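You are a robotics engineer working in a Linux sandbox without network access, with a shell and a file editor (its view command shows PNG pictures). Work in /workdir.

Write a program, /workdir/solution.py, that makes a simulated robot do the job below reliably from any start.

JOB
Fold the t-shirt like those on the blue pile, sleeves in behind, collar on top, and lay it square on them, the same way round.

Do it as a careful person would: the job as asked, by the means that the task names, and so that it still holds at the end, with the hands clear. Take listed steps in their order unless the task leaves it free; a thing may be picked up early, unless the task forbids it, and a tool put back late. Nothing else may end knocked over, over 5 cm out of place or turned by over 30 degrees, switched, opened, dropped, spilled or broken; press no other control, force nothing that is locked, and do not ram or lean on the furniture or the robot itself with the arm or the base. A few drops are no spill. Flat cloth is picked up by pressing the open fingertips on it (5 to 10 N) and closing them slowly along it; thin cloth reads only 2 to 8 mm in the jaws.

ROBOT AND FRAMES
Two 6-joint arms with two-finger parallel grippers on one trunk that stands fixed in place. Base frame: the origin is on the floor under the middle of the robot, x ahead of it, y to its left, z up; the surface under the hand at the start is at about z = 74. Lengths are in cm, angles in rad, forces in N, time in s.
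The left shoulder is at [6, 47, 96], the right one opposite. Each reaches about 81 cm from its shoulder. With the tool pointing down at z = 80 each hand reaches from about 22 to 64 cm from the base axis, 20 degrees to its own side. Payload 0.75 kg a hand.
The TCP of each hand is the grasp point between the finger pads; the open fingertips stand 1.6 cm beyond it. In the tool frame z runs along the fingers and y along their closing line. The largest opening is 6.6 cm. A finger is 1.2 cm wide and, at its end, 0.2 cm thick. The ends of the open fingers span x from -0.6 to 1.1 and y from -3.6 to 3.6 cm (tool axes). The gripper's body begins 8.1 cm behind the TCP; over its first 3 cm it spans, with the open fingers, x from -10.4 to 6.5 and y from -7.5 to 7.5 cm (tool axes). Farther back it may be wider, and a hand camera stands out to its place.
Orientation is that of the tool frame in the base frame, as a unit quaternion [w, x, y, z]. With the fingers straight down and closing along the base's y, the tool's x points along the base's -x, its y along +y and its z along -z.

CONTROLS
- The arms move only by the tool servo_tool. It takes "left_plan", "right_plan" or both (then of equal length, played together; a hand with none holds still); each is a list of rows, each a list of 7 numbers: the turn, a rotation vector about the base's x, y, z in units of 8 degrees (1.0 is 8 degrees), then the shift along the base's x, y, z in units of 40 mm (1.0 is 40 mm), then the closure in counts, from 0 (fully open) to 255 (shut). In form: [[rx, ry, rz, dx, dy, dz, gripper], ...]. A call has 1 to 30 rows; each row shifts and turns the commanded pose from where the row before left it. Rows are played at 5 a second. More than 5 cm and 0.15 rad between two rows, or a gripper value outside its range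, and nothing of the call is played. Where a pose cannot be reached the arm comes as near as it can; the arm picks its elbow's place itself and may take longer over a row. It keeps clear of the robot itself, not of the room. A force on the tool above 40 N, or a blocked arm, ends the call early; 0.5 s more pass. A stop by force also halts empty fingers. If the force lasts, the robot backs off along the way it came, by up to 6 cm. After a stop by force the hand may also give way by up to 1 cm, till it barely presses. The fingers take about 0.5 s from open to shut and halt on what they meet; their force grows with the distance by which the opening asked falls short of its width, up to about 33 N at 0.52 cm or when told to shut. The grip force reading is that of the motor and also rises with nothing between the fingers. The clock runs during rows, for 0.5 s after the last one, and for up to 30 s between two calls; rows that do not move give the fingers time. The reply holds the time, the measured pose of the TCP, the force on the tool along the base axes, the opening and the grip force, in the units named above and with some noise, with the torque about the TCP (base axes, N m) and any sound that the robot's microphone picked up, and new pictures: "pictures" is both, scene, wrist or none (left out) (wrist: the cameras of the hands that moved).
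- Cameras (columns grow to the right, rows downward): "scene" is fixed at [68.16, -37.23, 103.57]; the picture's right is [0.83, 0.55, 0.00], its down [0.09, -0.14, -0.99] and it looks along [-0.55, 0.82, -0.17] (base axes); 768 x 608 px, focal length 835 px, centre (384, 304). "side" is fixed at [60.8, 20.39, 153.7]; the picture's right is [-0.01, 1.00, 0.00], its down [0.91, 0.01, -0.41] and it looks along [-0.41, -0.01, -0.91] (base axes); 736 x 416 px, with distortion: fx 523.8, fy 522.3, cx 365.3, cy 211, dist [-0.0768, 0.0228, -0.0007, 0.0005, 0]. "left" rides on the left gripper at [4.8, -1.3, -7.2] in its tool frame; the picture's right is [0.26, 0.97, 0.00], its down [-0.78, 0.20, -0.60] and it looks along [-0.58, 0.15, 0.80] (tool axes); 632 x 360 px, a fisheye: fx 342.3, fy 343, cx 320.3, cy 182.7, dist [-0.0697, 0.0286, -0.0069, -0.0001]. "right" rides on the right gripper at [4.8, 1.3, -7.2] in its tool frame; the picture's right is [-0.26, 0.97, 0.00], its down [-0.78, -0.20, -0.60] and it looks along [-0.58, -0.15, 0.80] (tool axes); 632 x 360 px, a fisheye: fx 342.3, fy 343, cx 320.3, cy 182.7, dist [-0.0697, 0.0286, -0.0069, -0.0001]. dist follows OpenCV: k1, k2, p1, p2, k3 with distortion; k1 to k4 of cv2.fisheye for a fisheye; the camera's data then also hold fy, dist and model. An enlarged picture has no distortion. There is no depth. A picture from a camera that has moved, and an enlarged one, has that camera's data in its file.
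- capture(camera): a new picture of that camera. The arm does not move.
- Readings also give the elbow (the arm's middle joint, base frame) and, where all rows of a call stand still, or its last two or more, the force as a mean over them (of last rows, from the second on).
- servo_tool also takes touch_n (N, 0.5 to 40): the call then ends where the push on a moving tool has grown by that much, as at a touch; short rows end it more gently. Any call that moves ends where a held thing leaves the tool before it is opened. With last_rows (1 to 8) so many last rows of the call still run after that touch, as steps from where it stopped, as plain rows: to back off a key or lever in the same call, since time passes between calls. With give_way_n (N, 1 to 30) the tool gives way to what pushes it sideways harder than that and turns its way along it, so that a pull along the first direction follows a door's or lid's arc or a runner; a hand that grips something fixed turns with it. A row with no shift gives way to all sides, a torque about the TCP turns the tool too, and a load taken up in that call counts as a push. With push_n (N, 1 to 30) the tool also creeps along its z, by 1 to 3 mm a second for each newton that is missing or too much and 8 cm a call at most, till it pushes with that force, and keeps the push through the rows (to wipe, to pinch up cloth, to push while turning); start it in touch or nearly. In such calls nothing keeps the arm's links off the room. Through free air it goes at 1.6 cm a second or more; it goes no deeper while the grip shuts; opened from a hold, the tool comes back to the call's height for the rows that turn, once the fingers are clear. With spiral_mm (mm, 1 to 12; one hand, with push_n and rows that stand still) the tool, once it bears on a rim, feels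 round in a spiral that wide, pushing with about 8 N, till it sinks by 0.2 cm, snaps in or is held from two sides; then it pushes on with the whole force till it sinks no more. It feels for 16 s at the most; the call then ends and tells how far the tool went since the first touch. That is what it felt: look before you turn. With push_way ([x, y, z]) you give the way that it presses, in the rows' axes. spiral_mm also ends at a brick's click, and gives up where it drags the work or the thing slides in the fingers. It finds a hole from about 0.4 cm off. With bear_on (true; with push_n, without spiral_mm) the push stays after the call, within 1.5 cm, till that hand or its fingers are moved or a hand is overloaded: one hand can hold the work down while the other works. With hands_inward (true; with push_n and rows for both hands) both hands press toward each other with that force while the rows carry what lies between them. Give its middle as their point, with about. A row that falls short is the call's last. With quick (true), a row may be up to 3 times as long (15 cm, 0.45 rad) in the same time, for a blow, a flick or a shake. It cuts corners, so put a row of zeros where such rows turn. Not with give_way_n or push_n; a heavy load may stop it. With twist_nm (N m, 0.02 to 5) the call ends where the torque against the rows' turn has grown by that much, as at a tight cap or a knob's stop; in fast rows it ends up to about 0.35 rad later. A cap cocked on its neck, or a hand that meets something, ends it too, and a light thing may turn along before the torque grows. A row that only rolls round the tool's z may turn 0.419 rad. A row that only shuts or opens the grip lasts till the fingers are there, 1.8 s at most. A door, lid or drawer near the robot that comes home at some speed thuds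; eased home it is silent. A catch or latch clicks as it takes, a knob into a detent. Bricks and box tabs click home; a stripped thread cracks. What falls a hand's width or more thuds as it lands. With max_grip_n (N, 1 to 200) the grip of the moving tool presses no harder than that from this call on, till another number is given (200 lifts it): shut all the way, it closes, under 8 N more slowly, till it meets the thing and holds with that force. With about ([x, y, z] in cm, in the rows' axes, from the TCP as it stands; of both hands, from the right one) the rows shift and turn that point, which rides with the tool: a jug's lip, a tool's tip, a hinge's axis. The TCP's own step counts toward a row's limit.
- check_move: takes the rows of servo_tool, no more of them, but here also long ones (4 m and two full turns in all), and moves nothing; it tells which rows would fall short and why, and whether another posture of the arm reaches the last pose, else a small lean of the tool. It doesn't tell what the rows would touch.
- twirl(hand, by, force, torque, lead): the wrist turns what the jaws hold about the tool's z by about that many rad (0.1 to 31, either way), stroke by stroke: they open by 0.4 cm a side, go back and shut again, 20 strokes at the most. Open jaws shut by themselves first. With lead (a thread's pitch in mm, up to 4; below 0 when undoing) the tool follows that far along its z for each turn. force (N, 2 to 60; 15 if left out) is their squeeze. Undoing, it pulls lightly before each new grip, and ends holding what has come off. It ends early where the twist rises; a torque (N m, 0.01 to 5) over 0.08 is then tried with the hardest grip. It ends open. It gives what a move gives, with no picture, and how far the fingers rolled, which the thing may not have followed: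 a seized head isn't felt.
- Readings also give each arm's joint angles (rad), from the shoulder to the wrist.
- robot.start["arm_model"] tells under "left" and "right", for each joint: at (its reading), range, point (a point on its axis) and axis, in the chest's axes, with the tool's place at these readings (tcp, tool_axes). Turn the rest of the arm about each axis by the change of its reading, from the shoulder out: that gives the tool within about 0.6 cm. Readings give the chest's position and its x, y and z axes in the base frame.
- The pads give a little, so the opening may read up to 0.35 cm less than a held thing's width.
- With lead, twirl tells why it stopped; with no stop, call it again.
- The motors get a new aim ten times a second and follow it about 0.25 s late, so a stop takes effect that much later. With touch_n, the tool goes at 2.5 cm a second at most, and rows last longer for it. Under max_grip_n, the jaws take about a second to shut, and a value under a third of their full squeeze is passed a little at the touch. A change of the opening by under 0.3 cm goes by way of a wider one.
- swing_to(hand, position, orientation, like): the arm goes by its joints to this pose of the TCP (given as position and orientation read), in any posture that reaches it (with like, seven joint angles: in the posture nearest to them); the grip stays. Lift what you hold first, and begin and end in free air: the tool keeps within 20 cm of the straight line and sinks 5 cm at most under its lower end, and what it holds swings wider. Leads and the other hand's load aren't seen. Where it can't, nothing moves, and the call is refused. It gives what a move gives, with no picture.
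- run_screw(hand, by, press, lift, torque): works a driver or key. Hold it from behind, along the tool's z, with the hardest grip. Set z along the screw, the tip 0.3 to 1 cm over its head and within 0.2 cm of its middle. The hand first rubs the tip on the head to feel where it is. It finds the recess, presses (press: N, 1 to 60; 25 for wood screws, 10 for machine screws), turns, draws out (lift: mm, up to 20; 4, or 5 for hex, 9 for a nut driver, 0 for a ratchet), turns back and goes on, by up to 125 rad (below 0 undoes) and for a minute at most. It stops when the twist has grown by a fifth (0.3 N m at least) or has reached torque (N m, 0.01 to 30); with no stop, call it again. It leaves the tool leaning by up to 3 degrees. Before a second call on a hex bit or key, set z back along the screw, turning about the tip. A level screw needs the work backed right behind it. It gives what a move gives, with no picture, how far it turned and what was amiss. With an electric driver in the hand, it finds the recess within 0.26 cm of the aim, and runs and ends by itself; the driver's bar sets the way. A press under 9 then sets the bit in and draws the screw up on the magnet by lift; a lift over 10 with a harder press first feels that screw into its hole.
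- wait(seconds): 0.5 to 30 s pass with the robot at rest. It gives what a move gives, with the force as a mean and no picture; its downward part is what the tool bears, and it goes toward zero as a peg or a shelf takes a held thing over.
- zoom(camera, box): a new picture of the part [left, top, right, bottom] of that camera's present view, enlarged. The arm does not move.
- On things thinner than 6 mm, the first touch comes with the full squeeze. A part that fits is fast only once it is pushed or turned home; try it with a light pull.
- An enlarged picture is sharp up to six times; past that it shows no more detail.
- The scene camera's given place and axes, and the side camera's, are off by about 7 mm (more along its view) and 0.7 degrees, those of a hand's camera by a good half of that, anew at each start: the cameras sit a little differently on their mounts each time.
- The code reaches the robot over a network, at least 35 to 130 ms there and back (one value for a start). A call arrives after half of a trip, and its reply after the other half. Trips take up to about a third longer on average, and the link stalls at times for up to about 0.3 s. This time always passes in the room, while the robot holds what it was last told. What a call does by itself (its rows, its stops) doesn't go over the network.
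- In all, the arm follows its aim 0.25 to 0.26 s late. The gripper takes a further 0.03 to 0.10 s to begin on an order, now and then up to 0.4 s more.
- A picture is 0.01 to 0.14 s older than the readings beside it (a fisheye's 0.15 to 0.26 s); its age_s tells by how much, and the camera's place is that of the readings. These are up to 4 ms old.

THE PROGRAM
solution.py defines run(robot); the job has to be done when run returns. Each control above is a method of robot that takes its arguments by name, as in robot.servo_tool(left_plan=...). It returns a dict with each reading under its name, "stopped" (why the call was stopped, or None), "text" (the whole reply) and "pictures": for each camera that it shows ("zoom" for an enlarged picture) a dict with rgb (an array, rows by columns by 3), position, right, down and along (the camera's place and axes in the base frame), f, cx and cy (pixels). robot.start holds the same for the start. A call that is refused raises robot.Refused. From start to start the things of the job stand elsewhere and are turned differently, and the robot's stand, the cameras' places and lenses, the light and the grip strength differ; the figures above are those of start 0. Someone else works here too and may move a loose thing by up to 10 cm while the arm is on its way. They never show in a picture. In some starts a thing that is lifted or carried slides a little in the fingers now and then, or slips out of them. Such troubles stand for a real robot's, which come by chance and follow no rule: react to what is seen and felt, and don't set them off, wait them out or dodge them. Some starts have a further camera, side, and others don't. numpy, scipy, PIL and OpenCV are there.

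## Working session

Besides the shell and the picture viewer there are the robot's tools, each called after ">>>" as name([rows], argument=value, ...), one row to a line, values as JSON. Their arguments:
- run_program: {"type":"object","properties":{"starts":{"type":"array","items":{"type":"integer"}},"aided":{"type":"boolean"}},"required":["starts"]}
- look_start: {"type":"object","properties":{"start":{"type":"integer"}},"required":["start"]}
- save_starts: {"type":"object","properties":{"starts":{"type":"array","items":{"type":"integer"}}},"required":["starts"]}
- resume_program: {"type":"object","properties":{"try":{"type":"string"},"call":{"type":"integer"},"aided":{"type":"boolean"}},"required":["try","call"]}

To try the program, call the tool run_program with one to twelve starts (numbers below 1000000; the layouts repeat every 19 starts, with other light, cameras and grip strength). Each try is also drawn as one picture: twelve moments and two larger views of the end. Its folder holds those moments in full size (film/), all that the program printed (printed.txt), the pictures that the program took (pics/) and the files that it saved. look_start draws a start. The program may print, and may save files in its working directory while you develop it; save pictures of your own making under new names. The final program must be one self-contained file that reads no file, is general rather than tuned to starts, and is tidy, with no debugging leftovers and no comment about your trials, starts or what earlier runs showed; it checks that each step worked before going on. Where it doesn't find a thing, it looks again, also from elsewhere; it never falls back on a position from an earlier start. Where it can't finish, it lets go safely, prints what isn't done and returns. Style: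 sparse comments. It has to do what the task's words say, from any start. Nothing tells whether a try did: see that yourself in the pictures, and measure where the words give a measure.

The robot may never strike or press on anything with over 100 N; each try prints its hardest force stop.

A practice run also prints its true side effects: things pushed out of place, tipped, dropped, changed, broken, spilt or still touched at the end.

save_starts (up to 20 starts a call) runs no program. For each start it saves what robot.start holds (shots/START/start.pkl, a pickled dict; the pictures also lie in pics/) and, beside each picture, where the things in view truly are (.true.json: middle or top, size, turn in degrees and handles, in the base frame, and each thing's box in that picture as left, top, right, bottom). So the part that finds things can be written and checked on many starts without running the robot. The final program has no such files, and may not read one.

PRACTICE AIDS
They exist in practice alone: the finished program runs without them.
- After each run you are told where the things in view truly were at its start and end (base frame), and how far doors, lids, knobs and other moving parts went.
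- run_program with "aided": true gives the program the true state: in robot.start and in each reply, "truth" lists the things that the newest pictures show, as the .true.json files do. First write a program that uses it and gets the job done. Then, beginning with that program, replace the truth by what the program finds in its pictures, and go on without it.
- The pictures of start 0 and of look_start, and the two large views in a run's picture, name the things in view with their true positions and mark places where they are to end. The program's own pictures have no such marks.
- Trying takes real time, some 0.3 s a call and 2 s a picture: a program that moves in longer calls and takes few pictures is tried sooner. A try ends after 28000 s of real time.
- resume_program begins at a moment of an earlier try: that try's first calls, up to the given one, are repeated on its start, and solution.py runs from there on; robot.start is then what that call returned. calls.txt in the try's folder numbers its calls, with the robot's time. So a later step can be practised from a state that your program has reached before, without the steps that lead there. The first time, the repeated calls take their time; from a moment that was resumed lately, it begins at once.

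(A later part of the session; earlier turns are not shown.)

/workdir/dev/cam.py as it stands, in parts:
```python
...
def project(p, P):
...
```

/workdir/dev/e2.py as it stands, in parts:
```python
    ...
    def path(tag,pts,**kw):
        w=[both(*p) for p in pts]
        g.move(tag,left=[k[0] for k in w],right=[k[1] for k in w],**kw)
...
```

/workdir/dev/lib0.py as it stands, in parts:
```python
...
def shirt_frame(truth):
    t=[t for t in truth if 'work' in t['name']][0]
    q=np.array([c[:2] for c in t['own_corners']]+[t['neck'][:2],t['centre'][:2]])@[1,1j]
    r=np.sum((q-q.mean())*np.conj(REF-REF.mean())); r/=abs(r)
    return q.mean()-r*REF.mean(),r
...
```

View /workdir/pics/o.png

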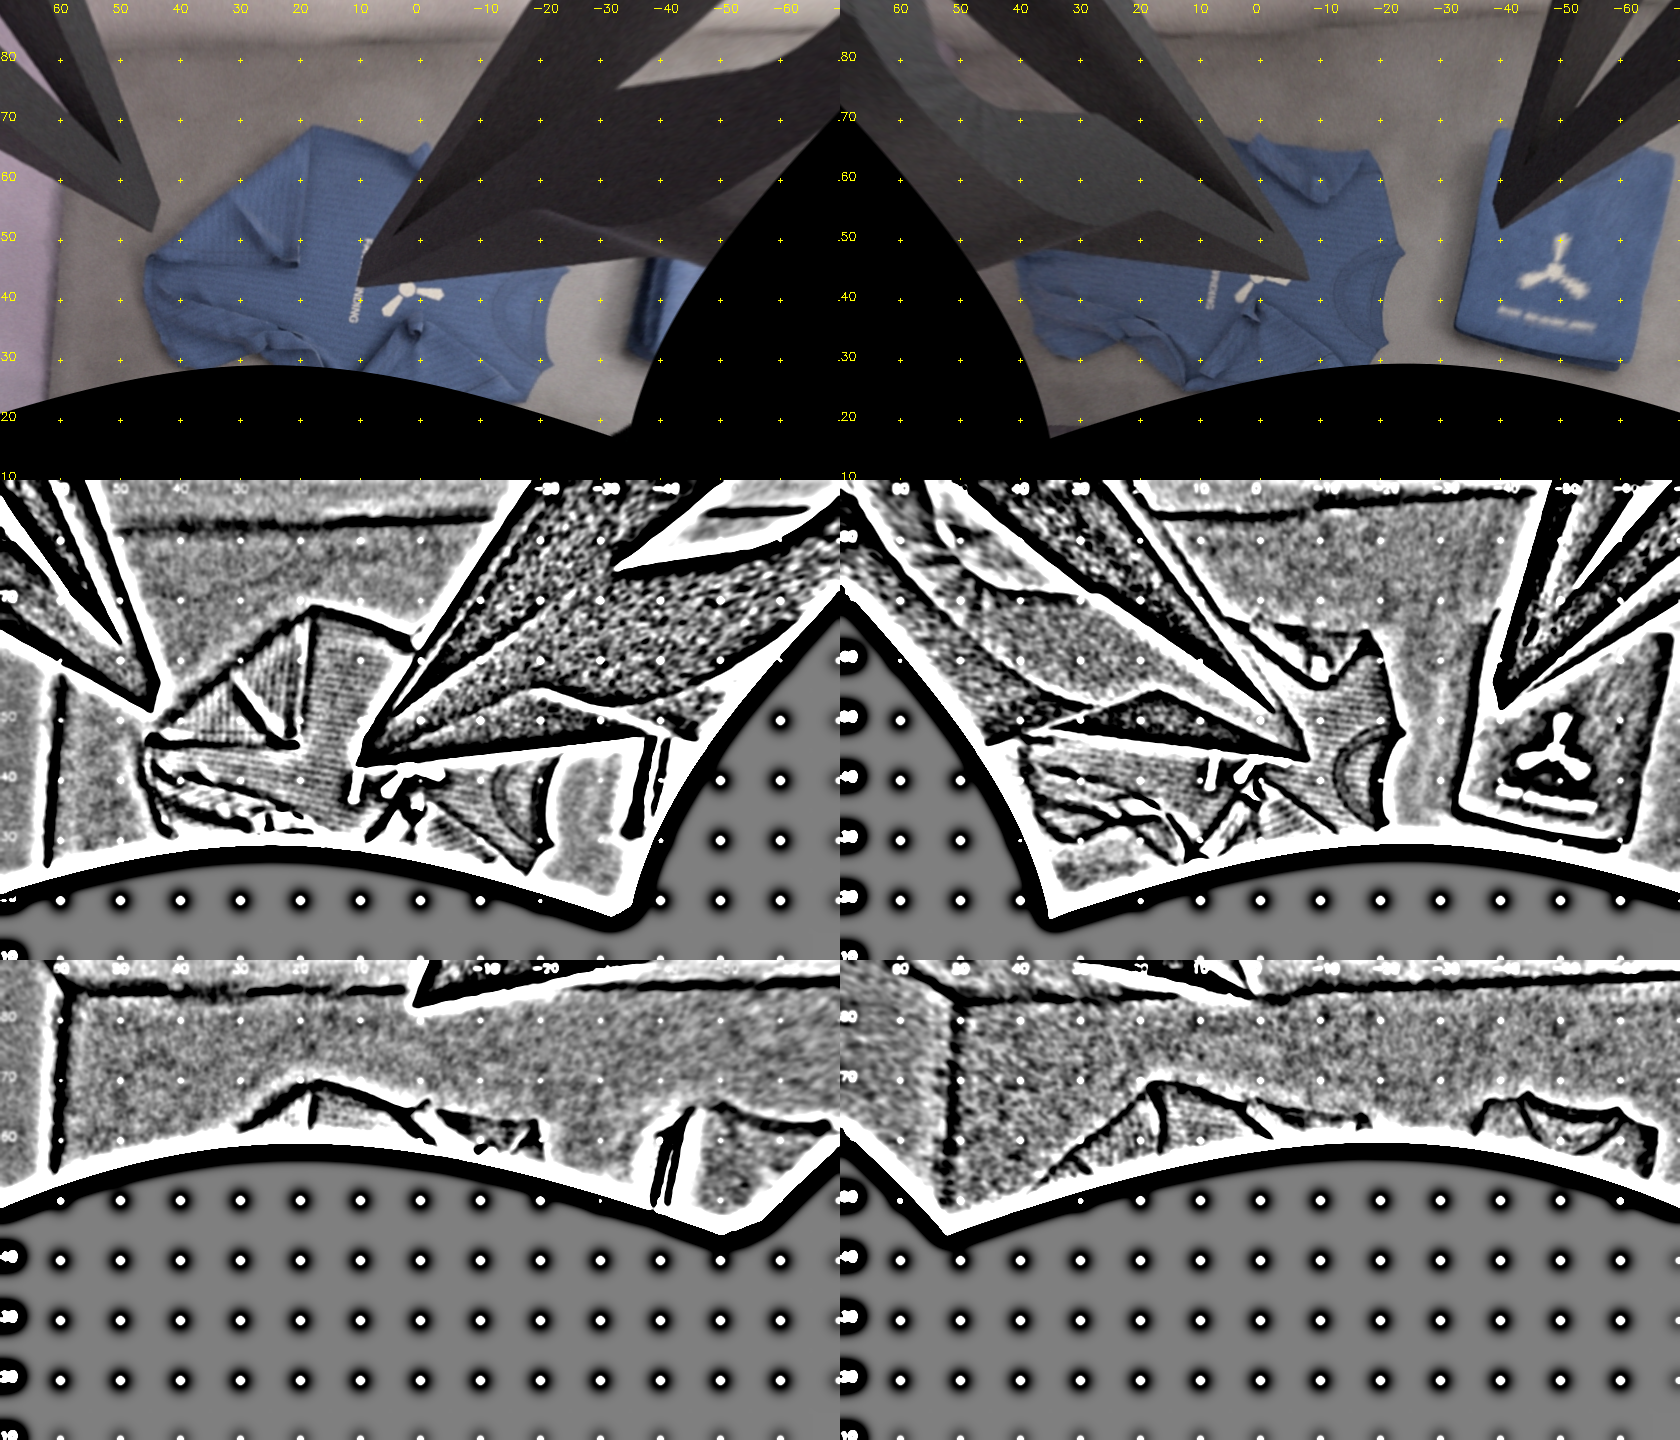

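```bash
cd /workdir; cat > dev/pnp.py <<'E'
import sys; sys.path.insert(0,'dev')
from cam import *
from lib0 import shirt_frame, quat
import pickle,json
from scipy.spatial.transform import Rotation as Rot
from scipy.optimize import least_squares
def truth(s): return json.load(open(f'shots/{s%19}/pics/000_side.true.json'))['things']
S=6; U,V=np.meshgrid(np.arange(-34,34,1/S),np.arange(-10,74,1/S),indexing='ij')
def sample(p,o,r,img):
    W=o+r*(U+1j*V)
    uv=project(p,np.stack([W.real,W.imag,U*0+74.4],-1)).astype(np.float32)
    return cv2.remap(img,uv[...,0]-.5,uv[...,1]-.5,cv2.INTER_LINEAR)
def feat(p,o,r,cam):
    rgb=p['rgb'].astype(np.float32)
    ok=np.ones(rgb.shape[:2],np.uint8)
    if cam in('left','right'):
        for poly in ([(0,235),(205,135),(238,165),(215,360),(0,360)],[(420,80),(632,105),(632,360),(505,360),(420,135)]):
            q=np.array(poly)
            if cam=='left': q[:,0]=640-q[:,0]; q[q[:,0]==8,0]=0
            cv2.fillPoly(ok,[q],0)
        ok=cv2.erode(ok,np.ones((21,21)))
    else:
        ok=cv2.erode(1-cv2.morphologyEx(((rgb[...,2]<rgb[...,0]*1.2)&(rgb.max(-1)<80)).astype(np.uint8),cv2.MORPH_OPEN,np.ones((7,7))),np.ones((15,15)))
    im=sample(p,o,r,rgb)+5; m=(sample(p,o,r,ok.astype(np.float32))>.99).astype(np.float32)
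    f=np.dstack([np.log(im.mean(-1)),.6*np.log(im[...,2]/im[...,0])])
    b=lambda s:cv2.GaussianBlur(f*m[...,None],(0,0),s)/(cv2.GaussianBlur(m,(0,0),s)[...,None]+1e-6)
    return (b(1)-b(6))*m[...,None],m
o0,r0=shirt_frame(truth(16)); p0=pickle.load(open('shots/16/start.pkl','rb'))['pictures']['side']
F0,M0=feat(p0,o0,r0,'side')
def adj(p,x):
    q=dict(p); R=Rot.from_rotvec(x[:3],degrees=True)
    for k in('right','down','along'): q[k]=R.apply(p[k])
    q['position']=p['position']+x[3:]; return q
K=[(0,22.2),(0,17),(4.5,25),(5,29.8),(-5,29.8),(0,29.8),(7.5,-1.5),(-8,-1.5),(0,8),(23,6),(23.5,42.5),(-20,55),(-21,30),(0,0),(-4,65)]
def solve(p,o,r,cam,wp=1):
    x=np.zeros(6)
    for it,rad in enumerate((30,18,8,4)):
        q=adj(p,x); F,M=feat(q,o,r,cam); A=[];B=[]; h=16
        for u,v in K:
            i,j=int((u+34)*S),int((v+10)*S)
            c=cv2.matchTemplate(F[i-h-rad:i+h+rad+1,j-h-rad:j+h+rad+1],F0[i-h:i+h+1,j-h:j+h+1],cv2.TM_CCOEFF_NORMED)
            a,b=np.unravel_index(c.argmax(),c.shape)
            if c.max()<.65 or min(a,b)==0 or max(a,b)==2*rad: continue
            ii,jj=i+a-rad,j+b-rad
            if M[ii-h:ii+h,jj-h:jj+h].mean()<.8: continue
            da=(c[a+1,b]-c[a-1,b])/2/(2*c[a,b]-c[a+1,b]-c[a-1,b]); db=(c[a,b+1]-c[a,b-1])/2/(2*c[a,b]-c[a,b+1]-c[a,b-1])
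            w=o+r*(U[i,j]+1j*V[i,j]); w2=o+r*(U[ii,jj]+da/S+1j*(V[ii,jj]+db/S))
            A.append([w.real,w.imag,74.4]); B.append(project(q,[w2.real,w2.imag,74.4]))
        if len(A)<3: return None,0,0
        res=least_squares(lambda x:np.r_[(project(adj(p,x),A)-B).ravel(),x[3:]*wp/.5],x,loss='cauchy',f_scale=3 if it else 8); x=res.x
    return x,len(A),np.abs(res.fun).mean()
if __name__=='__main__':
    np.set_printoptions(precision=1,suppress=True,linewidth=200)
    for s in range(19):
        d=pickle.load(open(f'shots/{s}/start.pkl','rb')); o,r=shirt_frame(truth(s))
        print(s,*[f'{c} %s n={n} e={e:.1f}'%x for c in('left','right') for x,n,e in[solve(d['pictures'][c],o,r,c)]])
    for run,s in(('003_start16',16),('004_start7',7),('004_start18',18)):
        o,r=shirt_frame(truth(s))
        for e in pickle.load(open(f'runs/{run}/log.pkl','rb'))[:7]:
            if e['cam'] in('left','right'): print(s,e['tag'],e['cam'],*solve(e['pic'],o,r,e['cam']))
E
python3 dev/pnp.py
```

```text
0 left [ 2.9 -0.8 -2.6  0.  -0.1 -0. ] n=3 e=0.1 right [ 0.2  0.5 -2.   0.4  0.2 -0.2] n=5 e=0.5
1 left None n=0 e=0.0 right [-3.  -1.   1.   0.6  0.2 -0.3] n=5 e=0.5
2 left [ 1.   0.8 -1.2  0.4  0.1  0.3] n=6 e=0.5 right [ 3.3  3.7 -6.2  0.3  0.3  0.7] n=5 e=0.7
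3 left None n=0 e=0.0 right [-3.  -2.3 -2.4  0.5  0.3 -0.2] n=5 e=0.6
4 left [ 3.3 -1.3 -5.9 -0.   0.3  0.1] n=5 e=0.3 right [-1.1  0.7 -0.1  0.4  0.4  0.6] n=4 e=0.6
5 left [ 4.9  0.1 -2.   0.5  0.  -0.2] n=5 e=0.3 right None n=0 e=0.0
6 left [-6.3  3.2  3.9 -0.1  0.5  0.1] n=4 e=0.3 right [-3.2 -2.1  1.4  0.2  0.3 -0. ] n=6 e=0.4
7 left [ 2.1 -2.9  0.1  0.1 -0.3 -0.7] n=5 e=0.4 right [ 2.9  1.1  0.1 -0.5 -0.1  0.9] n=5 e=0.6
8 left [-1.8 -0.  -0.3  0.  -0.  -0.3] n=5 e=0.2 right [ 0.9  2.5 -1.9  0.2  0.3  0.2] n=5 e=0.4
9 left [ 2.  -1.9  1.1  0.1  0.  -0.5] n=5 e=0.3 right [ 5.3  0.8 -1.1  0.1  0.2 -0.1] n=4 e=0.3
10 left None n=0 e=0.0 right [ 0.   0.2 -2.7  0.3  0.   0.2] n=5 e=0.4
11 left [-1.2 -0.7 -1.   0.2  0.1 -0. ] n=7 e=0.2 right [-0.2  0.5  0.7  0.4  0.1 -0. ] n=5 e=0.4
12 left [1.4 1.5 2.1 0.  0.  0. ] n=3 e=0.0 right [-1.4  4.5 -1.6  1.   0.2  0.3] n=5 e=0.6
13 left [-1.4  0.2  1.  -0.   0.4  0.7] n=8 e=0.5 right [ 1.8  4.2  0.4  0.6 -0.1  1.3] n=6 e=0.7
14 left [-1.3  2.9  1.5 -0.1  0.2  0.6] n=3 e=0.3 right [-0.3 -1.4  2.6  0.7  0.1 -0.5] n=4 e=0.6
15 left None n=0 e=0.0 right [-0.7  1.4 -1.4  0.5  0.4  0.1] n=6 e=0.5
16 left None n=0 e=0.0 right [-1.7  0.2  1.2  0.5  0.2 -0.1] n=5 e=0.4
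17 left [ 1.8  0.1  1.3 -0.  -0.1  0.1] n=6 e=0.2 right [-2.4  0.1  0.2  0.6  0.  -0.1] n=6 e=0.6
18 left [-1.1 -1.2  1.1 -0.1 -0.2  0. ] n=6 e=0.2 right [ 1.1 -0.8 -1.3  0.1  0.3  0.1] n=6 e=0.4
16 up left None 0 0
16 up right None 0 0
16 up2 left None 0 0
16 up2 right None 0 0
16 over left None 0 0
16 touch left None 0 0
7 v0 left None 0 0
7 v0 right [ 3.1 -0.2 -0.1 -0.2  0.3  0.3] 5 0.5432159582991425
7 v1 left [ 2.2 -1.   1.2  0.1 -0.2 -0.1] 9 0.2811080653606492
7 v1 right [ 2.7  1.2  0.2 -0.5 -0.4  0.9] 8 0.5376204535573706
7 v2 left None 0 0
7 v2 right None 0 0
18 over left [-1.1 -0.2  1.7 -0.3 -0.2 -0.2] 5 0.2532023846970825
18 over right None 0 0
18 down left None 0 0
18 down right None 0 0
18 close left None 0 0
18 close right None 0 0
```

```bash
cd /workdir; cat > dev/lib1.py <<'E'
import pickle, time
import numpy as np, cv2
from scipy.spatial.transform import Rotation as Rot
HANDS=('left','right')
SH={'left':6+47j,'right':6-47j}
DOWN=Rot.from_matrix(np.diag([-1.,1,-1]))
TZ=74.0
def say(*a):
    with open('out.txt','a') as f: print(*a,file=f)
def quat(q): return Rot.from_quat([q[1],q[2],q[3],q[0]])
def E(d): return np.exp(1j*np.radians(d))
def deg(c): return np.degrees(np.angle(c))
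def unit(c): return c/abs(c)
def pose(c,h,yaw,lean,op): return np.array([c.real,c.imag,TZ+h,yaw,complex(lean).real,complex(lean).imag,op])
def turn(q): return Rot.from_rotvec([q[5],-q[4],0],degrees=True)*Rot.from_euler('z',q[3],degrees=True)*DOWN
def reaches(h,q,lim=59.5):
    d=q[:3]-21.6*turn(q).apply([0,0,1])-[6,SH[h].imag,96]; D=np.linalg.norm(d)
    if D>lim: return False
    return np.arctan2(np.hypot(d[0],d[1]),d[2])-np.arccos((30.58**2+D*D-900)/(2*30.58*D))<1.40
def auto(h,c,z,yaw,op,way=None,lo=0):
    way=unit(c-SH[h]) if way is None else way
    for t in np.arange(lo,101,2.):
        q=pose(c,z,yaw,way*t,op)
        if reaches(h,q): return q
    say('UNREACHABLE',h,np.round(c,1),z,yaw)
    return pose(c,z,yaw,way*min(90,55+z),op)
def shift(q,c=0,z=0,op=None):
    q=q+[complex(c).real,complex(c).imag,z,0,0,0,0]
    if op is not None: q[6]=op
    return q
REF=np.array([0.3+40.7j,-18.5+56.5j,-5+20.4j,14.6+11.9j,0,0.5+30j])
def shirt_frame(truth):
    t=[t for t in truth if 'work' in t['name']][0]
    q=np.array([c[:2] for c in t['own_corners']]+[t['neck'][:2],t['centre'][:2]])@[1,1j]
    r=np.sum((q-q.mean())*np.conj(REF-REF.mean())); r/=abs(r)
    return q.mean()-r*REF.mean(),r
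NECKS=np.array([42.9-10.5j,51.8-16.8j,48.6-15.9j,54.6-17.9j,40.9-12.8j,43.3-18.3j,49.1-20j,41-17.5j,50.3-17.4j,42.7-13.8j,43.9-19.3j,42.2-16.3j,41.3-16j,46.6-16.3j,45-15.7j,50.6-16.9j,48.5-16.4j,41.5-15j,48.5-14j])
class Rig:
    def __init__(s,robot):
        s.r=robot; s.last=robot.start; s.log=[]; s.n=0; s.T=None; s.pile=None
        s.q={h:s.read(h) for h in HANDS}
        s.t0=time.time(); say('wall',s.t0%10000); s.note(robot.start,'start')
    def read(s,h):
        o=s.last; R=quat(o[h+'_orientation']); z=R.apply([0,0,1]); p=np.array(o[h+'_position'])+1.6*z
        lean=unit(complex(z[0],z[1])+1e-9)*np.degrees(np.arccos(np.clip(-z[2],-1,1)))
        q=pose(complex(p[0],p[1]),p[2]-TZ,0,lean,o[h+'_opening'])
        q[3]=-(turn(q).inv()*R).as_rotvec(degrees=True)[2]
        az=deg(complex(p[0],p[1])-SH[h]); q[3]=(q[3]-az+180)%360-180+az
        if o[h+'_grasp_force']>15: q[6]=0
        return q
    def call(s,tag,**kw):
        o=s.last=s.r.servo_tool(**kw); s.n+=1
        for h in HANDS:
            if h+'_plan' in kw:
                q=s.read(h); e=np.degrees((turn(q)*turn(s.q[h]).inv()).magnitude())
                say(f"{s.n} {tag} t={o['clock']:.1f}/{time.time()-s.t0:.0f} {h[0]} p={np.round(q[:3],1)} ln={np.hypot(*q[4:6]):.0f} err={np.round(q[:3]-s.q[h][:3],1)} rot={e:.0f} F={np.round(o[h+'_contact_force'])} op={o[h+'_opening']} {(o['stopped'] or '')[:100]}")
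        if o['stopped']:
            for h in HANDS:
                if h+'_plan' in kw: s.q[h][:6]=s.read(h)[:6]
        return o
    def move(s,tag='',step=4.5,hold=0,least=None,**goals):
        kw={k:goals.pop(k) for k in list(goals) if k not in HANDS}
        goals={h:(g if isinstance(g,list) else [g]) for h,g in goals.items()}
        rows={h:[] for h in goals}
        for i in range(len(next(iter(goals.values())))):
            n=least[i] if least else 1
            while True:
                part={}
                for h in goals:
                    Q=np.linspace(s.q[h],goals[h][i],n+1)
                    R=Rot.from_rotvec(np.c_[Q[:,5],-Q[:,4],Q[:,0]*0],degrees=True)*Rot.from_euler('z',Q[:,3:4],degrees=True)*DOWN
                    part[h]=np.c_[(R[1:]*R[:-1].inv()).as_rotvec(degrees=True)/8,np.diff(Q[:,:3]-R.apply([0,0,1.6]),axis=0)/4,np.clip(255*(1-Q[1:,6]/6.6),0,255)]
                w=max(max(np.linalg.norm(a[:,:3],axis=1).max()*8/(16 if kw.get('quick') else 8.4),np.linalg.norm(a[:,3:6],axis=1).max()*4/step) for a in part.values())
                if w<=1: break
                n=max(n+1,int(n*w))
            for h in goals: rows[h]+=part[h].tolist(); s.q[h]=np.array(goals[h][i],float)
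        for h in rows: rows[h]+=[[0,0,0,0,0,0,rows[h][-1][6]]]*hold
        for a in range(0,len(next(iter(rows.values()))),30):
            if s.call(tag,**{h+'_plan':rows[h][a:a+30] for h in rows},**kw)['stopped']: break
        return s.last
    def note(s,o,tag):
        for t in o.get('truth') or []:
            if 'work' in t['name']:
                if s.T is None or t['own_corners']!=s.T['own_corners']: say('  T',tag,'own',t['own_corners'],'neck',t['neck'],'top',t['top_z'],t['lies_open'],'corners',t['corners'])
                s.T=t
            elif t['centre'][2]>76:
                if s.pile is None or t['centre']!=s.pile['centre']: say('  P',tag,t['centre'],t['yaw'])
                s.pile=t
    def snap(s,tag,*cams):
        for c in cams:
            try: o=s.r.capture(camera=c)
            except s.r.Refused: continue
            s.n+=1; s.note(o,tag); p=dict(o['pictures'][c]); p['jpg']=cv2.imencode('.jpg',p.pop('rgb')[:,:,::-1],[1,96])[1]
            with open('log.pkl','ab') as f: pickle.dump(dict(tag=tag,cam=c,pic=p,truth=o.get('truth'),read={k:v for k,v in s.last.items() if k not in('pictures','text')}),f)
E
cat > dev/e3.py <<'E'
def view(h,target,dist,roll,tilt):
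    sg=1 if h=='left' else -1; az=deg(target-SH[h])
    for _ in range(3):
        q=pose(0j,0,az+roll,tilt*E(az),6.6); R=turn(q)
        cam=np.array([target.real,target.imag,TZ])-dist*R.apply([-.58,.15*sg,.8])
        q[:3]=cam-R.apply([4.8,-1.3*sg,-8.8]); w=q[:3]-21.6*R.apply([0,0,1]); az=deg(complex(w[0],w[1])-SH[h])
    return q
def tour(h,o,r,n,rng):
    out=[]
    for roll in np.linspace(-155,155,n):
        for _ in range(400):
            q=view(h,o+r*complex(rng.uniform(-6,6),rng.uniform(22,38) if h=='left' else rng.uniform(6,20)),rng.uniform(26,55),roll,rng.uniform(-10,55))
            R=turn(q); al=R.apply([-.58,0,.8])
            if reaches(h,q) and al[2]<-.6 and q[2]>92 and q[0]<62 and (18<q[1]<42 if h=='left' else q[1]<-8): break
        else: q=HOME[h]
        out.append(q)
    return out
HOME={'left':pose(30+33j,38,-15,0,6.6),'right':pose(30-28j,38,15,0,6.6)}
def press(g,tag,goals,depth=.7):
    g.move(tag,step=2,hold=1,**goals)
    for _ in range(3):
        z={h:g.read(h)[2] for h in goals}
        todo={h:shift(g.q[h],0,z[h]-depth-g.q[h][2]) for h in goals}
        if all(abs(todo[h][2]-g.q[h][2])<.25 for h in goals): break
        g.move(tag,**todo)
def edge_pinch(g,tag,spec,op=4.5,out=1.6,base=0):
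    Q={};res={}
    for h,(edge,inw,yaw) in spec.items():
        c=edge+inw*(op/2-out); way=E(yaw); way*=np.sign((way.conjugate()*(c-SH[h])).real)
        far=max((c,c+inw*op/2),key=lambda k:abs(k-SH[h]))
        q=auto(h,far,base-.8,yaw,op,way); Q[h]=shift(q,c-far,.2+.9*np.sin(np.radians(np.hypot(*q[4:6])))); res[h]=c+inw*op/2
    g.move(tag+'.go',quick=True,step=6,**{h:[shift(q,-3*unit(res[h]-SH[h]),12),shift(q,0,4)] for h,q in Q.items()})
    press(g,tag+'.down',Q)
    g.snap(tag+'.down',*spec)
    g.move(tag+'.close',least=[5],hold=1,**{h:shift(g.q[h],spec[h][1]*op/2,0,0) for h in spec})
    g.snap(tag+'.close',*spec)
    return res
def release(g,tag,outw):
    g.move(tag,least=[3,2,2],**{h:[shift(g.q[h],w*1.,0,3),shift(g.q[h],w*2.5,2,3.5),shift(g.q[h],w*3-4*unit(complex(*g.q[h][:2])-SH[h]),9,4)] for h,w in outw.items()})
    g.move('home',quick=True,step=7,**HOME)
    g.snap(tag,'left','right','side','scene')
def run(robot):
    g=Rig(robot)
    o,r=shirt_frame(robot.start['truth']); a=deg(r); k=int(np.argmin(abs(NECKS-o)))
    W=lambda c:o+r*c
    air,mode={1:(1,'drag'),2:(0,'drag'),18:(1,'drag'),8:(0,'part'),13:(1,'part'),16:(0,'part'),5:(1,'part'),6:(0,'hang'),15:(1,'hang'),3:(0,'corner'),7:(1,'corner'),17:(0,'push')}[k]
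    rng=np.random.default_rng(k)
    for i,(l,q) in enumerate(zip(tour('left',o,r,11,rng),tour('right',o,r,11,rng)[::-1])):
        g.move('tour',quick=True,step=7,hold=2,left=l,right=q); g.snap('tour%d'%i,'left','right')
    g.move('home',quick=True,step=7,hold=2,**HOME); g.snap('home','left','right','side')
    pc=complex(*g.pile['centre'][:2]); pr=E(g.pile['yaw']+90)
    if mode=='push':
        c=pc+pr*(-19j)
        g.move('go',right=[pose(c,12,0,0,5)+[0,0,0,90,0,0,0],pose(c,1,90,0,5)],hold=2)
        g.move('push',step=1,right=shift(g.q['right'],8j*pr),touch_n=12); g.snap('push','right','side')
        g.move('back',right=[shift(g.q['right'],-3j),shift(g.q['right'],-3j,15),HOME['right']]); g.snap('push2','right','side')
        return
    if air:
        q=pose(W(1.8+43j),1.0,a+50,0,4)
        g.move('go',quick=True,step=6,left=[shift(q,0,12),shift(q,0,5)]); g.move('down',step=2,hold=1,left=q)
    else:
        q=pose(W(3.2+44j),0,a-40,0,4)
        g.move('go',quick=True,step=6,left=[shift(q,0,12),shift(q,0,5)]); press(g,'down',dict(left=q),.5)
    g.snap('u.down','left')
    g.move('close',least=[4],hold=1,left=shift(g.q['left'],.3,0,0)); g.snap('u.close','left')
    e=W(21+64.5j) if air else W(19.7+63.5j)
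    g.move('unflop',step=4,left=[pose(W(5+47j),9,q[3],0,0),auto('left',W(12+55j),12,q[3],0),auto('left',e-r*(2+2j),7,q[3],0),auto('left',e,2.5,q[3],0)])
    release(g,'unflop',dict(left=r*E(50)))
    hc=complex(*g.T['own_corners'][0][:2]); hm=W(-3+65j)+complex(*g.T['neck'][:2])-o
    o=complex(*g.T['neck'][:2])
    p=edge_pinch(g,'s',dict(left=(hm+unit(hc-hm)*17,-1j*r,a),right=(W(14+1.6j),1j*r,a)))
    L=abs(p['left']-p['right'])+1.5; yr=-17
    def path(tag,pts,**kw):
        g.move(tag,left=[auto('left',complex(x,yr+L),z,0,0,1,lo) for x,z,lo in pts],right=[auto('right',complex(x,yr),z,0,0,E(20),lo) for x,z,lo in pts],**kw)
    path('lift',[(p['right'].real-4,12,20),(54,35,30),(50,50,40)]); g.snap('lift','scene','side')
    path('near',[(39,39,25),(28,28.5,10)],step=4); g.snap('near','scene')
    path('far',[(42,14,10),(51,5,15),(57,2,20)],step=3.5); g.snap('far','scene','side')
    release(g,'strip',dict(left=1j,right=-1j))
    C=np.array(g.T['corners'])[:,:2]@[1,1j]; n=complex(*g.T['neck'][:2]); C=C[np.argsort(C.real)]; yc=n.imag+35
    near,far=[np.interp(yc,np.sort(c.imag),c.real[np.argsort(c.imag)]) for c in (C[:2],C[2:])]
    say('edges',near,far,yc)
    near=np.clip(near,26,32); far=np.clip(far,55,59)
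    p=edge_pinch(g,'x',dict(left=(complex(far,yc),-1,-90),right=(complex(near,yc),1,-90)),op=5,out=2)
    L=abs(p['left']-p['right'])+1.5
    def bar(tag,pts,**kw):
        g.move(tag,left=[auto('left',c,z,d,0) for c,d,z in pts],right=[auto('right',c+E(d-90)*L,z,d,0) for c,d,z in pts],**kw)
    bar('lift',[(p['left']-3j,-90,12),(52+12j,-55,30),(46+10j,-15,42)]); g.snap('hang','scene','side')
    if mode=='part':
        e=31-21.5j; d=28
        bar('out',[(54+2j,10,43),(e+35*E(d),d,41)]); g.snap('out','scene','side')
        bar('lay',[(e+24*E(d),d,28),(e+12*E(d),d,16),(e+4*E(d),d,8),(e,d,6)],step=3.5)
    else:
        e=28+10j; d=0
        bar('out',[(e+35,0,37)]); g.snap('out','scene','side')
        bar('lay',[(e+24,d,24),(e+12,d,12),(e+4,d,4.5),(e,d,2.5)],step=3.5)
    g.snap('lay','scene','side')
    release(g,'pack',dict(left=E(d+90),right=E(d-90)))
    C=np.array(g.T['corners'])[:,:2]@[1,1j]; m=C.mean()
    A,B,Cc,D=[C[np.argmax(((C-m)/E(d+t)).real)] for t in(135,-135,-45,45)]
    up=lambda c,z,yaw:auto('right',c,z,yaw,0)
    if mode in('drag','part'):
        f=.5 if mode=='drag' else .62
        p=edge_pinch(g,'t',dict(right=(B+(Cc-B)*f,E(d+90),d)),op=5,out=2,base=4 if mode=='part' else 0)['right']
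        t=pc+pr*complex(-18+34*f,-11.3)
        g.move('drag',step=3,right=[up(p+(t-p)*.25,7,d),up(p+(t-p)*.6,7,d)]); g.snap('mid','side','scene')
        g.move('drag',step=3,right=[up(t,6,deg(pr))])
        release(g,'end',dict(right=-1j))
    elif mode=='corner':
        p=edge_pinch(g,'t',dict(right=(B,E(45),-45)),op=6,out=1.5)['right']
        t=pc+pr*(-15.5-11.3j)
        g.move('drag',step=3,right=[up(p,15,-45),up(p+10-15j,35,-45),up(t+30*E(37),34,-45)]); g.snap('mid','side','scene','left')
        g.move('drag',step=3,right=[up(t+8*E(37),12,-45),up(t,6,-45)])
        release(g,'end',dict(right=-E(45)))
    else:
        p=edge_pinch(g,'t',dict(right=((A+B)/2,1,90)),op=6,out=1.5)['right']
        t=pc+pr*(-14)
        g.move('carry',step=4,right=[up(p+12,20,90),up(p+22-15j,40,90),up(t+31*pr,38,90)]); g.snap('mid','side','scene','left')
        g.move('carry',step=3,right=[up(t+14*pr,18,90),up(t+4*pr,8,90),up(t,6,90)])
        release(g,'end',dict(right=-1))
E
cat dev/lib1.py dev/e3.py > solution.py
cat > dev/fake.py <<'E'
import pickle,json,numpy as np,sys,os,time
from scipy.spatial.transform import Rotation as Rot
class Fake:
    class Refused(Exception): pass
    def __init__(s,k):
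        s.start=pickle.load(open(f'/workdir/shots/{k}/start.pkl','rb'))
        s.start['truth']=json.load(open(f'/workdir/shots/{k}/pics/000_side.true.json'))['things']+[dict(name='folded',centre=[48,-43,76.9],yaw=-90)]
        s.o=dict(s.start)
    def servo_tool(s,**kw):
        o=dict(s.o)
        for h in('left','right'):
            for r in kw.get(h+'_plan',[]):
                k=3 if kw.get('quick') else 1
                assert np.linalg.norm(r[:3])*8<8.59*k and np.linalg.norm(r[3:6])*4<=5*k and 0<=r[6]<=255
                o[h+'_position']=list(np.array(o[h+'_position'])+np.array(r[3:6])*4)
                q=o[h+'_orientation']; q=(Rot.from_rotvec(np.array(r[:3])*8,degrees=True)*Rot.from_quat(list(q[1:])+[q[0]])).as_quat(); o[h+'_orientation']=[q[3],*q[:3]]
                o[h+'_opening']=max(.33,6.6*(1-r[6]/255)); n=len(kw[h+'_plan'])
        o['clock']+=n*.2+.6; s.o=o; return o
    def capture(s,camera): return s.o
if __name__=='__main__':
    sys.path.insert(0,'/workdir'); os.makedirs('/tmp/f',exist_ok=True); os.chdir('/tmp/f'); os.system('rm -f *')
    import solution
    for k in sys.argv[1:]:
        t=time.time(); f=Fake(int(k)); solution.run(f); print(k,f.o['clock'],time.time()-t)
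E
python3 dev/fake.py 1 8 6 3 17 7; grep UNREACH /tmp/f/out.txt; grep tour /tmp/f/out.txt | head -22 | cut -c1-60
```

```text
1 93.99999999999996 0.49406003952026367
8 98.59999999999998 0.44875383377075195
6 99.59999999999995 0.41857123374938965
3 100.59999999999995 0.46261096000671387
17 33.800000000000004 0.3348517417907715
7 99.19999999999996 0.38033366203308105
1 tour t=3.6/0 l p=[57.7 25.  96. ] ln=19 err=[0. 0. 0.] rot
1 tour t=3.6/0 r p=[ 55.5 -12.8  97.6] ln=44 err=[ 0. -0.  0
4 tour t=5.2/0 l p=[55.3 33.1 92.9] ln=54 err=[ 0.  0. -0.] 
4 tour t=5.2/0 r p=[ 52.  -20.1  93. ] ln=49 err=[ 0. -0. -0
7 tour t=7.2/0 l p=[53.4 37.6 97.8] ln=8 err=[-0.  0. -0.] r
7 tour t=7.2/0 r p=[ 50.6 -28.9 105.5] ln=15 err=[ 0. -0. -0
10 tour t=8.6/0 l p=[39.4 38.  98.5] ln=2 err=[-0.  0.  0.] 
10 tour t=8.6/0 r p=[ 49.1 -34.1  94.9] ln=22 err=[ 0. -0. -
13 tour t=10.2/0 l p=[36.  26.7 98.4] ln=6 err=[-0.  0.  0.]
13 tour t=10.2/0 r p=[ 36.  -25.3 102.5] ln=6 err=[-0. -0. -
16 tour t=11.8/0 l p=[30.2 26.8 97.1] ln=7 err=[-0.  0. -0.]
16 tour t=11.8/0 r p=[ 27.6 -18.8 100. ] ln=9 err=[-0. -0. -
19 tour t=13.2/0 l p=[ 25.9  19.  102.6] ln=2 err=[-0.  0.  
19 tour t=13.2/0 r p=[ 28.4 -11.5 103.6] ln=6 err=[-0. -0.  
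22 tour t=14.8/0 l p=[ 30.  33. 112.] ln=0 err=[-0.  0.  0.]
22 tour t=14.8/0 r p=[25.8 -8.  99.4] ln=14 err=[0. 0. 0.] r
25 tour t=16.6/0 l p=[ 30.  33. 112.] ln=0 err=[-0.  0.  0.]
25 tour t=16.6/0 r p=[ 30. -28. 112.] ln=0 err=[-0. -0.  0.]
28 tour t=17.8/0 l p=[ 30.  33. 112.] ln=0 err=[-0.  0.  0.]
28 tour t=17.8/0 r p=[ 30. -28. 112.] ln=0 err=[-0. -0.  0.]
31 tour t=20.8/0 l p=[ 43.4  21.9 107.4] ln=54 err=[0. 0. 0.
31 tour t=20.8/0 r p=[ 43.1 -11.2  98.5] ln=55 err=[ 0. -0. 
```

>>> run_program(starts=[1,2,18,8,13,16,5,6,15,3,7,17], aided=true)

```text
start 1: the program ran to its end; ended at 94 s after 116 calls; force stops 0; side effects: none; picture: runs/005_start1/film.png
truly, at the start (base frame, cm): blue work t-shirt middle [51.6, 13.2, 74.7], its own corners (two of the hem, then the upper outer ends) [[51.1, 23.9, 76.7], [31.9, 39.3, 74.2], [46.3, 3.5, 77.1], [66.1, -4.6, 76.2]], the middle of its top edge [51.7, -16.8, 74.2], 67% lying open
truly, at the end (base frame, cm): blue work t-shirt middle [51.6, 13.2, 74.7], its own corners (two of the hem, then the upper outer ends) [[51.1, 23.9, 76.7], [31.9, 39.3, 74.2], [46.3, 3.5, 77.1], [66.1, -4.6, 76.2]], the middle of its top edge [51.7, -16.8, 74.2], 67% lying open
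truly, parts that move: mailer left inner wall turns from 90 (shut) to 0 (open) degrees: -0 at the start, -0 to -0 on the way, -0 at the end; mailer left wall top turns from 90 (shut) to 0 (open) degrees: -0 at the start, -0 to -0 on the way, -0 at the end

start 2: the program ran to its end; ended at 96 s after 117 calls; force stops 1, the hardest at 48 N; side effects: shop pile was pushed out of place; picture: runs/005_start2/film.png
truly, at the start (base frame, cm): blue work t-shirt middle [47.2, 14.1, 74.7], its own corners (two of the hem, then the upper outer ends) [[46.3, 24.8, 76.7], [26.6, 39.4, 74.2], [42.3, 4.2, 77.1], [62.4, -3.1, 76.2]], the middle of its top edge [48.6, -15.9, 74.2], 67% lying open; folded blue t-shirt middle [50.6, -40.5, 76.9], turned -81.0 degrees; folded blue t-shirt middle [51.0, -40.3, 74.9], turned -83.0 degrees
truly, at the end (base frame, cm): blue work t-shirt middle [57.6, 33.7, 75.7], its own corners (two of the hem, then the upper outer ends) [[58.6, 43.2, 74.8], [40.4, 38.7, 74.2], [57.9, 30.3, 79.0], [61.4, 18.4, 76.1]], the middle of its top edge [50.2, 12.6, 75.1], 34% lying open
truly, parts that move: mailer left inner wall turns from 90 (shut) to 0 (open) degrees: -0 at the start, -0 to -0 on the way, -0 at the end

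start 18: the program ran to its end; ended at 107 s after 112 calls; force stops 2, the hardest at 40 N; side effects: none; picture: runs/005_start18/film.png
truly, at the start (base frame, cm): blue work t-shirt middle [47.7, 16.0, 74.7], its own corners (two of the hem, then the upper outer ends) [[47.0, 26.7, 76.7], [27.5, 41.7, 74.2], [42.6, 6.2, 77.1], [62.6, -1.5, 76.2]], the middle of its top edge [48.5, -14.0, 74.2], 67% lying open
truly, at the end (base frame, cm): blue work t-shirt middle [47.3, 34.2, 76.2], its own corners (two of the hem, then the upper outer ends) [[60.5, 42.8, 74.2], [43.1, 49.7, 74.2], [50.2, 26.4, 78.2], [57.8, 29.7, 75.3]], the middle of its top edge [54.7, 12.8, 74.2], 28% lying open; folded blue t-shirt middle [43.3, -40.7, 76.9], turned -88.0 degrees; folded blue t-shirt middle [44.0, -41.4, 74.9], turned -91.0 degrees
truly, parts that move: mailer left inner wall turns from 90 (shut) to 0 (open) degrees: -0 at the start, -0 to -0 on the way, -0 at the end

start 8: the program ran to its end; ended at 116 s after 114 calls; force stops 0; side effects: none; picture: runs/005_start8/film.png
truly, at the start (base frame, cm): blue work t-shirt middle [49.6, 12.6, 74.7], its own corners (two of the hem, then the upper outer ends) [[48.9, 23.3, 76.7], [29.5, 38.3, 74.2], [44.5, 2.8, 77.1], [64.4, -4.9, 76.2]], the middle of its top edge [50.3, -17.4, 74.2], 67% lying open
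truly, at the end (base frame, cm): blue work t-shirt middle [53.8, 34.5, 75.8], its own corners (two of the hem, then the upper outer ends) [[63.7, 43.4, 77.3], [49.0, 47.6, 74.1], [56.0, 26.4, 76.0], [64.1, 26.2, 75.5]], the middle of its top edge [59.0, 7.8, 74.2], 32% lying open

start 13: the program ran to its end; ended at 110 s after 113 calls; force stops 0; side effects: none; picture: runs/005_start13/film.png
truly, at the start (base frame, cm): blue work t-shirt middle [45.2, 13.7, 74.7], its own corners (two of the hem, then the upper outer ends) [[44.3, 24.4, 76.7], [24.6, 39.0, 74.2], [40.3, 3.8, 77.1], [60.4, -3.5, 76.2]], the middle of its top edge [46.6, -16.3, 74.2], 67% lying open
truly, at the end (base frame, cm): blue work t-shirt middle [45.8, 35.0, 76.0], its own corners (two of the hem, then the upper outer ends) [[48.4, 42.3, 78.9], [39.7, 54.1, 74.2], [49.6, 28.3, 75.7], [56.7, 25.5, 75.3]], the middle of its top edge [53.1, 8.9, 74.2], 32% lying open; capacitor middle [29.0, -79.5, 74.9], turned -82.0 degrees

start 16: the program ran to its end; ended at 113 s after 114 calls; force stops 0; side effects: none; picture: runs/005_start16/film.png
truly, at the start (base frame, cm): blue work t-shirt middle [46.4, 13.5, 74.7], its own corners (two of the hem, then the upper outer ends) [[45.2, 24.2, 76.7], [25.1, 38.3, 74.2], [41.7, 3.5, 77.1], [62.0, -3.3, 76.2]], the middle of its top edge [48.5, -16.4, 74.2], 68% lying open
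truly, at the end (base frame, cm): blue work t-shirt middle [46.9, 35.7, 76.0], its own corners (two of the hem, then the upper outer ends) [[58.5, 42.6, 76.5], [39.5, 49.2, 74.2], [47.4, 30.1, 76.8], [59.2, 27.6, 75.3]], the middle of its top edge [56.2, 11.6, 74.2], 32% lying open; yellow carton middle [44.5, -79.5, 74.9], turned -86.0 degrees; blue carton middle [36.5, -79.0, 74.8], turned -95.0 degrees; capacitor middle [29.0, -79.5, 74.9], turned -82.0 degrees; mailer left inner wall middle [34.5, -89.0, 74.1], turned to -0.0 degrees (shut 90.0, open 0.0); mailer left wall top middle [34.5, -92.2, 74.1], turned to -0.0 degrees (shut 90.0, open 0.0); folded blue t-shirt middle [51.6, -43.5, 76.9], turned -86.0 degrees; folded blue t-shirt middle [52.1, -44.0, 74.9], turned -89.0 degrees; mailer left back ear middle [42.4, -96.5, 74.1], turned to 0.0 degrees (shut 90.0, open 0.0); mailer left outer wall middle [34.5, -95.5, 74.1], turned to -0.0 degrees (shut 90.0, open 0.0); mailer left lid wing middle [50.5, -97.4, 74.1], turned to 0.0 degrees (shut 90.0, open 0.0); mailer left front ear middle [26.5, -96.5, 74.1], turned to -0.0 degrees (shut 90.0, open 0.0); mailer back wall middle [42.6, -107.0, 74.1], turned to -0.0 degrees (shut 90.0, open 0.0); mailer lid middle [50.5, -107.0, 74.1], turned to -0.0 degrees (shut 90.0, open 0.0)
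truly, parts that move: mailer left inner wall turns from 90 (shut) to 0 (open) degrees: -0 at the start, -0 to -0 on the way, -0 at the end; mailer left wall top turns from 90 (shut) to 0 (open) degrees: -0 at the start, -0 to -0 on the way, -0 at the end; mailer left back ear turns from 90 (shut) to 0 (open) degrees: 0 at the start, 0 to 0 on the way, 0 at the end; mailer left outer wall turns from 90 (shut) to 0 (open) degrees: -0 at the start, -0 to -0 on the way, -0 at the end; mailer left lid wing turns from 90 (shut) to 0 (open) degrees: 0 at the start, 0 to 0 on the way, 0 at the end; mailer left front ear turns from 90 (shut) to 0 (open) degrees: -0 at the start, -0 to -0 on the way, -0 at the end; mailer back wall turns from 90 (shut) to 0 (open) degrees: -0 at the start, -0 to -0 on the way, -0 at the end; mailer lid turns from 90 (shut) to 0 (open) degrees: -0 at the start, -0 to -0 on the way, -0 at the end

start 5: the program ran to its end; ended at 95 s after 108 calls; force stops 0; side effects: none; picture: runs/005_start5/film.png
truly, at the start (base frame, cm): blue work t-shirt middle [47.9, 11.4, 74.7], its own corners (two of the hem, then the upper outer ends) [[49.0, 22.1, 76.7], [32.5, 40.2, 74.2], [41.1, 2.6, 77.1], [59.4, -8.5, 76.2]], the middle of its top edge [43.3, -18.3, 74.2], 67% lying open; folded blue t-shirt middle [44.9, -42.0, 76.9], turned -105.0 degrees; folded blue t-shirt middle [44.9, -42.3, 74.9], turned -107.0 degrees
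truly, at the end (base frame, cm): blue work t-shirt middle [45.1, -9.9, 77.1], its own corners (two of the hem, then the upper outer ends) [[51.6, -8.5, 83.0], [38.7, -5.5, 80.8], [48.4, -17.8, 74.1], [46.2, -4.6, 77.3]], the middle of its top edge [45.3, -16.1, 74.6], 16% lying open; folded blue t-shirt middle [44.9, -42.0, 76.9], turned -105.0 degrees; folded blue t-shirt middle [44.9, -42.3, 74.9], turned -107.0 degrees

start 6: the program ran to its end; ended at 109 s after 114 calls; force stops 0; side effects: none; picture: runs/005_start6/film.png
truly, at the start (base frame, cm): blue work t-shirt middle [50.5, 10.0, 74.7], its own corners (two of the hem, then the upper outer ends) [[50.5, 20.7, 76.7], [32.3, 37.0, 74.2], [44.7, 0.5, 77.1], [64.0, -8.6, 76.2]], the middle of its top edge [49.1, -20.0, 74.2], 67% lying open
truly, at the end (base frame, cm): blue work t-shirt middle [46.3, 33.3, 76.2], its own corners (two of the hem, then the upper outer ends) [[57.9, 39.9, 75.3], [45.2, 40.9, 75.8], [49.4, 29.4, 75.8], [60.6, 28.1, 76.8]], the middle of its top edge [58.1, 12.4, 74.2], 29% lying open

start 15: the program ran to its end; ended at 99 s after 117 calls; force stops 0; side effects: none; picture: runs/005_start15/film.png
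truly, at the start (base frame, cm): blue work t-shirt middle [47.8, 13.0, 74.7], its own corners (two of the hem, then the upper outer ends) [[46.4, 23.6, 76.7], [25.9, 37.3, 74.2], [43.4, 2.8, 77.1], [63.8, -3.5, 76.2]], the middle of its top edge [50.6, -16.9, 74.2], 67% lying open
truly, at the end (base frame, cm): blue work t-shirt middle [47.8, 13.0, 74.7], its own corners (two of the hem, then the upper outer ends) [[46.4, 23.6, 76.7], [25.9, 37.3, 74.2], [43.4, 2.8, 77.1], [63.8, -3.5, 76.2]], the middle of its top edge [50.6, -16.9, 74.2], 67% lying open; folded blue t-shirt middle [41.7, -46.9, 76.9], turned -84.0 degrees

start 3: the program ran to its end; ended at 98 s after 114 calls; force stops 1, the hardest at 40 N; side effects: none; picture: runs/005_start3/film.png
truly, at the start (base frame, cm): blue work t-shirt middle [51.9, 12.0, 74.7], its own corners (two of the hem, then the upper outer ends) [[50.5, 22.6, 76.7], [30.2, 36.4, 74.2], [47.4, 1.9, 77.1], [67.8, -4.5, 76.2]], the middle of its top edge [54.6, -17.9, 74.2], 67% lying open
truly, at the end (base frame, cm): blue work t-shirt middle [46.6, 34.4, 76.4], its own corners (two of the hem, then the upper outer ends) [[58.5, 39.3, 74.8], [37.7, 44.0, 74.5], [48.8, 28.8, 75.5], [59.4, 29.9, 76.1]], the middle of its top edge [60.4, 16.3, 74.2], 25% lying open

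start 7: the program ran to its end; ended at 95 s after 114 calls; force stops 0; side effects: none; picture: runs/005_start7/film.png
truly, at the start (base frame, cm): blue work t-shirt middle [46.6, 12.0, 74.7], its own corners (two of the hem, then the upper outer ends) [[48.1, 22.6, 76.7], [32.3, 41.4, 74.2], [39.5, 3.5, 77.1], [57.4, -8.2, 76.2]], the middle of its top edge [41.0, -17.5, 74.2], 67% lying open
truly, at the end (base frame, cm): blue work t-shirt middle [43.2, -25.9, 77.2], its own corners (two of the hem, then the upper outer ends) [[45.2, -19.1, 79.1], [16.9, -10.8, 74.5], [39.3, -34.7, 80.5], [51.6, -26.3, 74.5]], the middle of its top edge [45.2, -48.2, 78.2], 38% lying open

start 17: the program ran to its end; ended at 38 s after 44 calls; force stops 0; side effects: none; picture: runs/005_start17/film.png
truly, at the start (base frame, cm): blue work t-shirt middle [47.7, 14.4, 74.7], its own corners (two of the hem, then the upper outer ends) [[49.4, 25.0, 76.7], [33.9, 44.1, 74.2], [40.4, 6.0, 77.1], [58.1, -6.0, 76.2]], the middle of its top edge [41.5, -15.0, 74.2], 67% lying open; folded blue t-shirt middle [43.5, -45.7, 76.9], turned -77.0 degrees
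truly, at the end (base frame, cm): blue work t-shirt middle [47.7, 14.4, 74.7], its own corners (two of the hem, then the upper outer ends) [[49.4, 25.0, 76.7], [33.9, 44.1, 74.2], [40.4, 6.0, 77.1], [58.1, -6.0, 76.2]], the middle of its top edge [41.5, -15.0, 74.2], 67% lying open; folded blue t-shirt middle [43.1, -41.1, 76.9], turned -81.0 degrees; folded blue t-shirt middle [43.6, -41.3, 74.9], turned -83.0 degrees
truly, parts that move: mailer left inner wall turns from 90 (shut) to 0 (open) degrees: -0 at the start, -0 to -0 on the way, -0 at the end; mailer left wall top turns from 90 (shut) to 0 (open) degrees: -0 at the start, -0 to -0 on the way, -0 at the end; mailer left back ear turns from 90 (shut) to 0 (open) degrees: 0 at the start, 0 to 0 on the way, 0 at the end; mailer left lid wing turns from 90 (shut) to 0 (open) degrees: 0 at the start, 0 to 0 on the way, 0 at the end; mailer left outer wall turns from 90 (shut) to 0 (open) degrees: -0 at the start, -0 to -0 on the way, -0 at the end; mailer left front ear turns from 90 (shut) to 0 (open) degrees: -0 at the start, -0 to -0 on the way, -0 at the end; mailer lid turns from 90 (shut) to 0 (open) degrees: -0 at the start, -0 to -0 on the way, -0 at the end; mailer back wall turns from 90 (shut) to 0 (open) degrees: -0 at the start, -0 to -0 on the way, -0 at the end
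```

```bash
cd /workdir; for d in runs/005*; do echo $d $(grep wall $d/out.txt) $(grep " t=" $d/out.txt | tail -1 | cut -c1-30); done
```

```text
runs/005_start1 wall 7110.104852199554 112 home t=93.7/359 r p=[ 26.7
runs/005_start13 wall 7108.761466026306 109 home t=110.0/1034 r p=[ 18
runs/005_start15 wall 7110.668233156204 113 home t=98.5/346 r p=[ 29.2
runs/005_start16 wall 7192.9382491111755 110 home t=113.1/1142 r p=[ 43
runs/005_start17 wall 7192.629415988922 42 back t=37.8/138 r p=[ 30.
runs/005_start18 wall 7110.383374929428 108 home t=106.9/1182 r p=[ 29
runs/005_start2 wall 7190.66797208786 113 home t=96.0/754 r p=[ 14.
runs/005_start3 wall 7108.762189626694 110 home t=98.1/1051 r p=[ 49.
runs/005_start5 wall 7111.340901136398 104 home t=94.3/1323 r p=[ 29.
runs/005_start6 wall 7194.113452196121 110 home t=108.2/1092 r p=[ 25
runs/005_start7 wall 7191.227328777313 110 home t=94.7/707 r p=[ 29.7
runs/005_start8 wall 7191.212965011597 110 home t=115.7/1199 r p=[ 37
```

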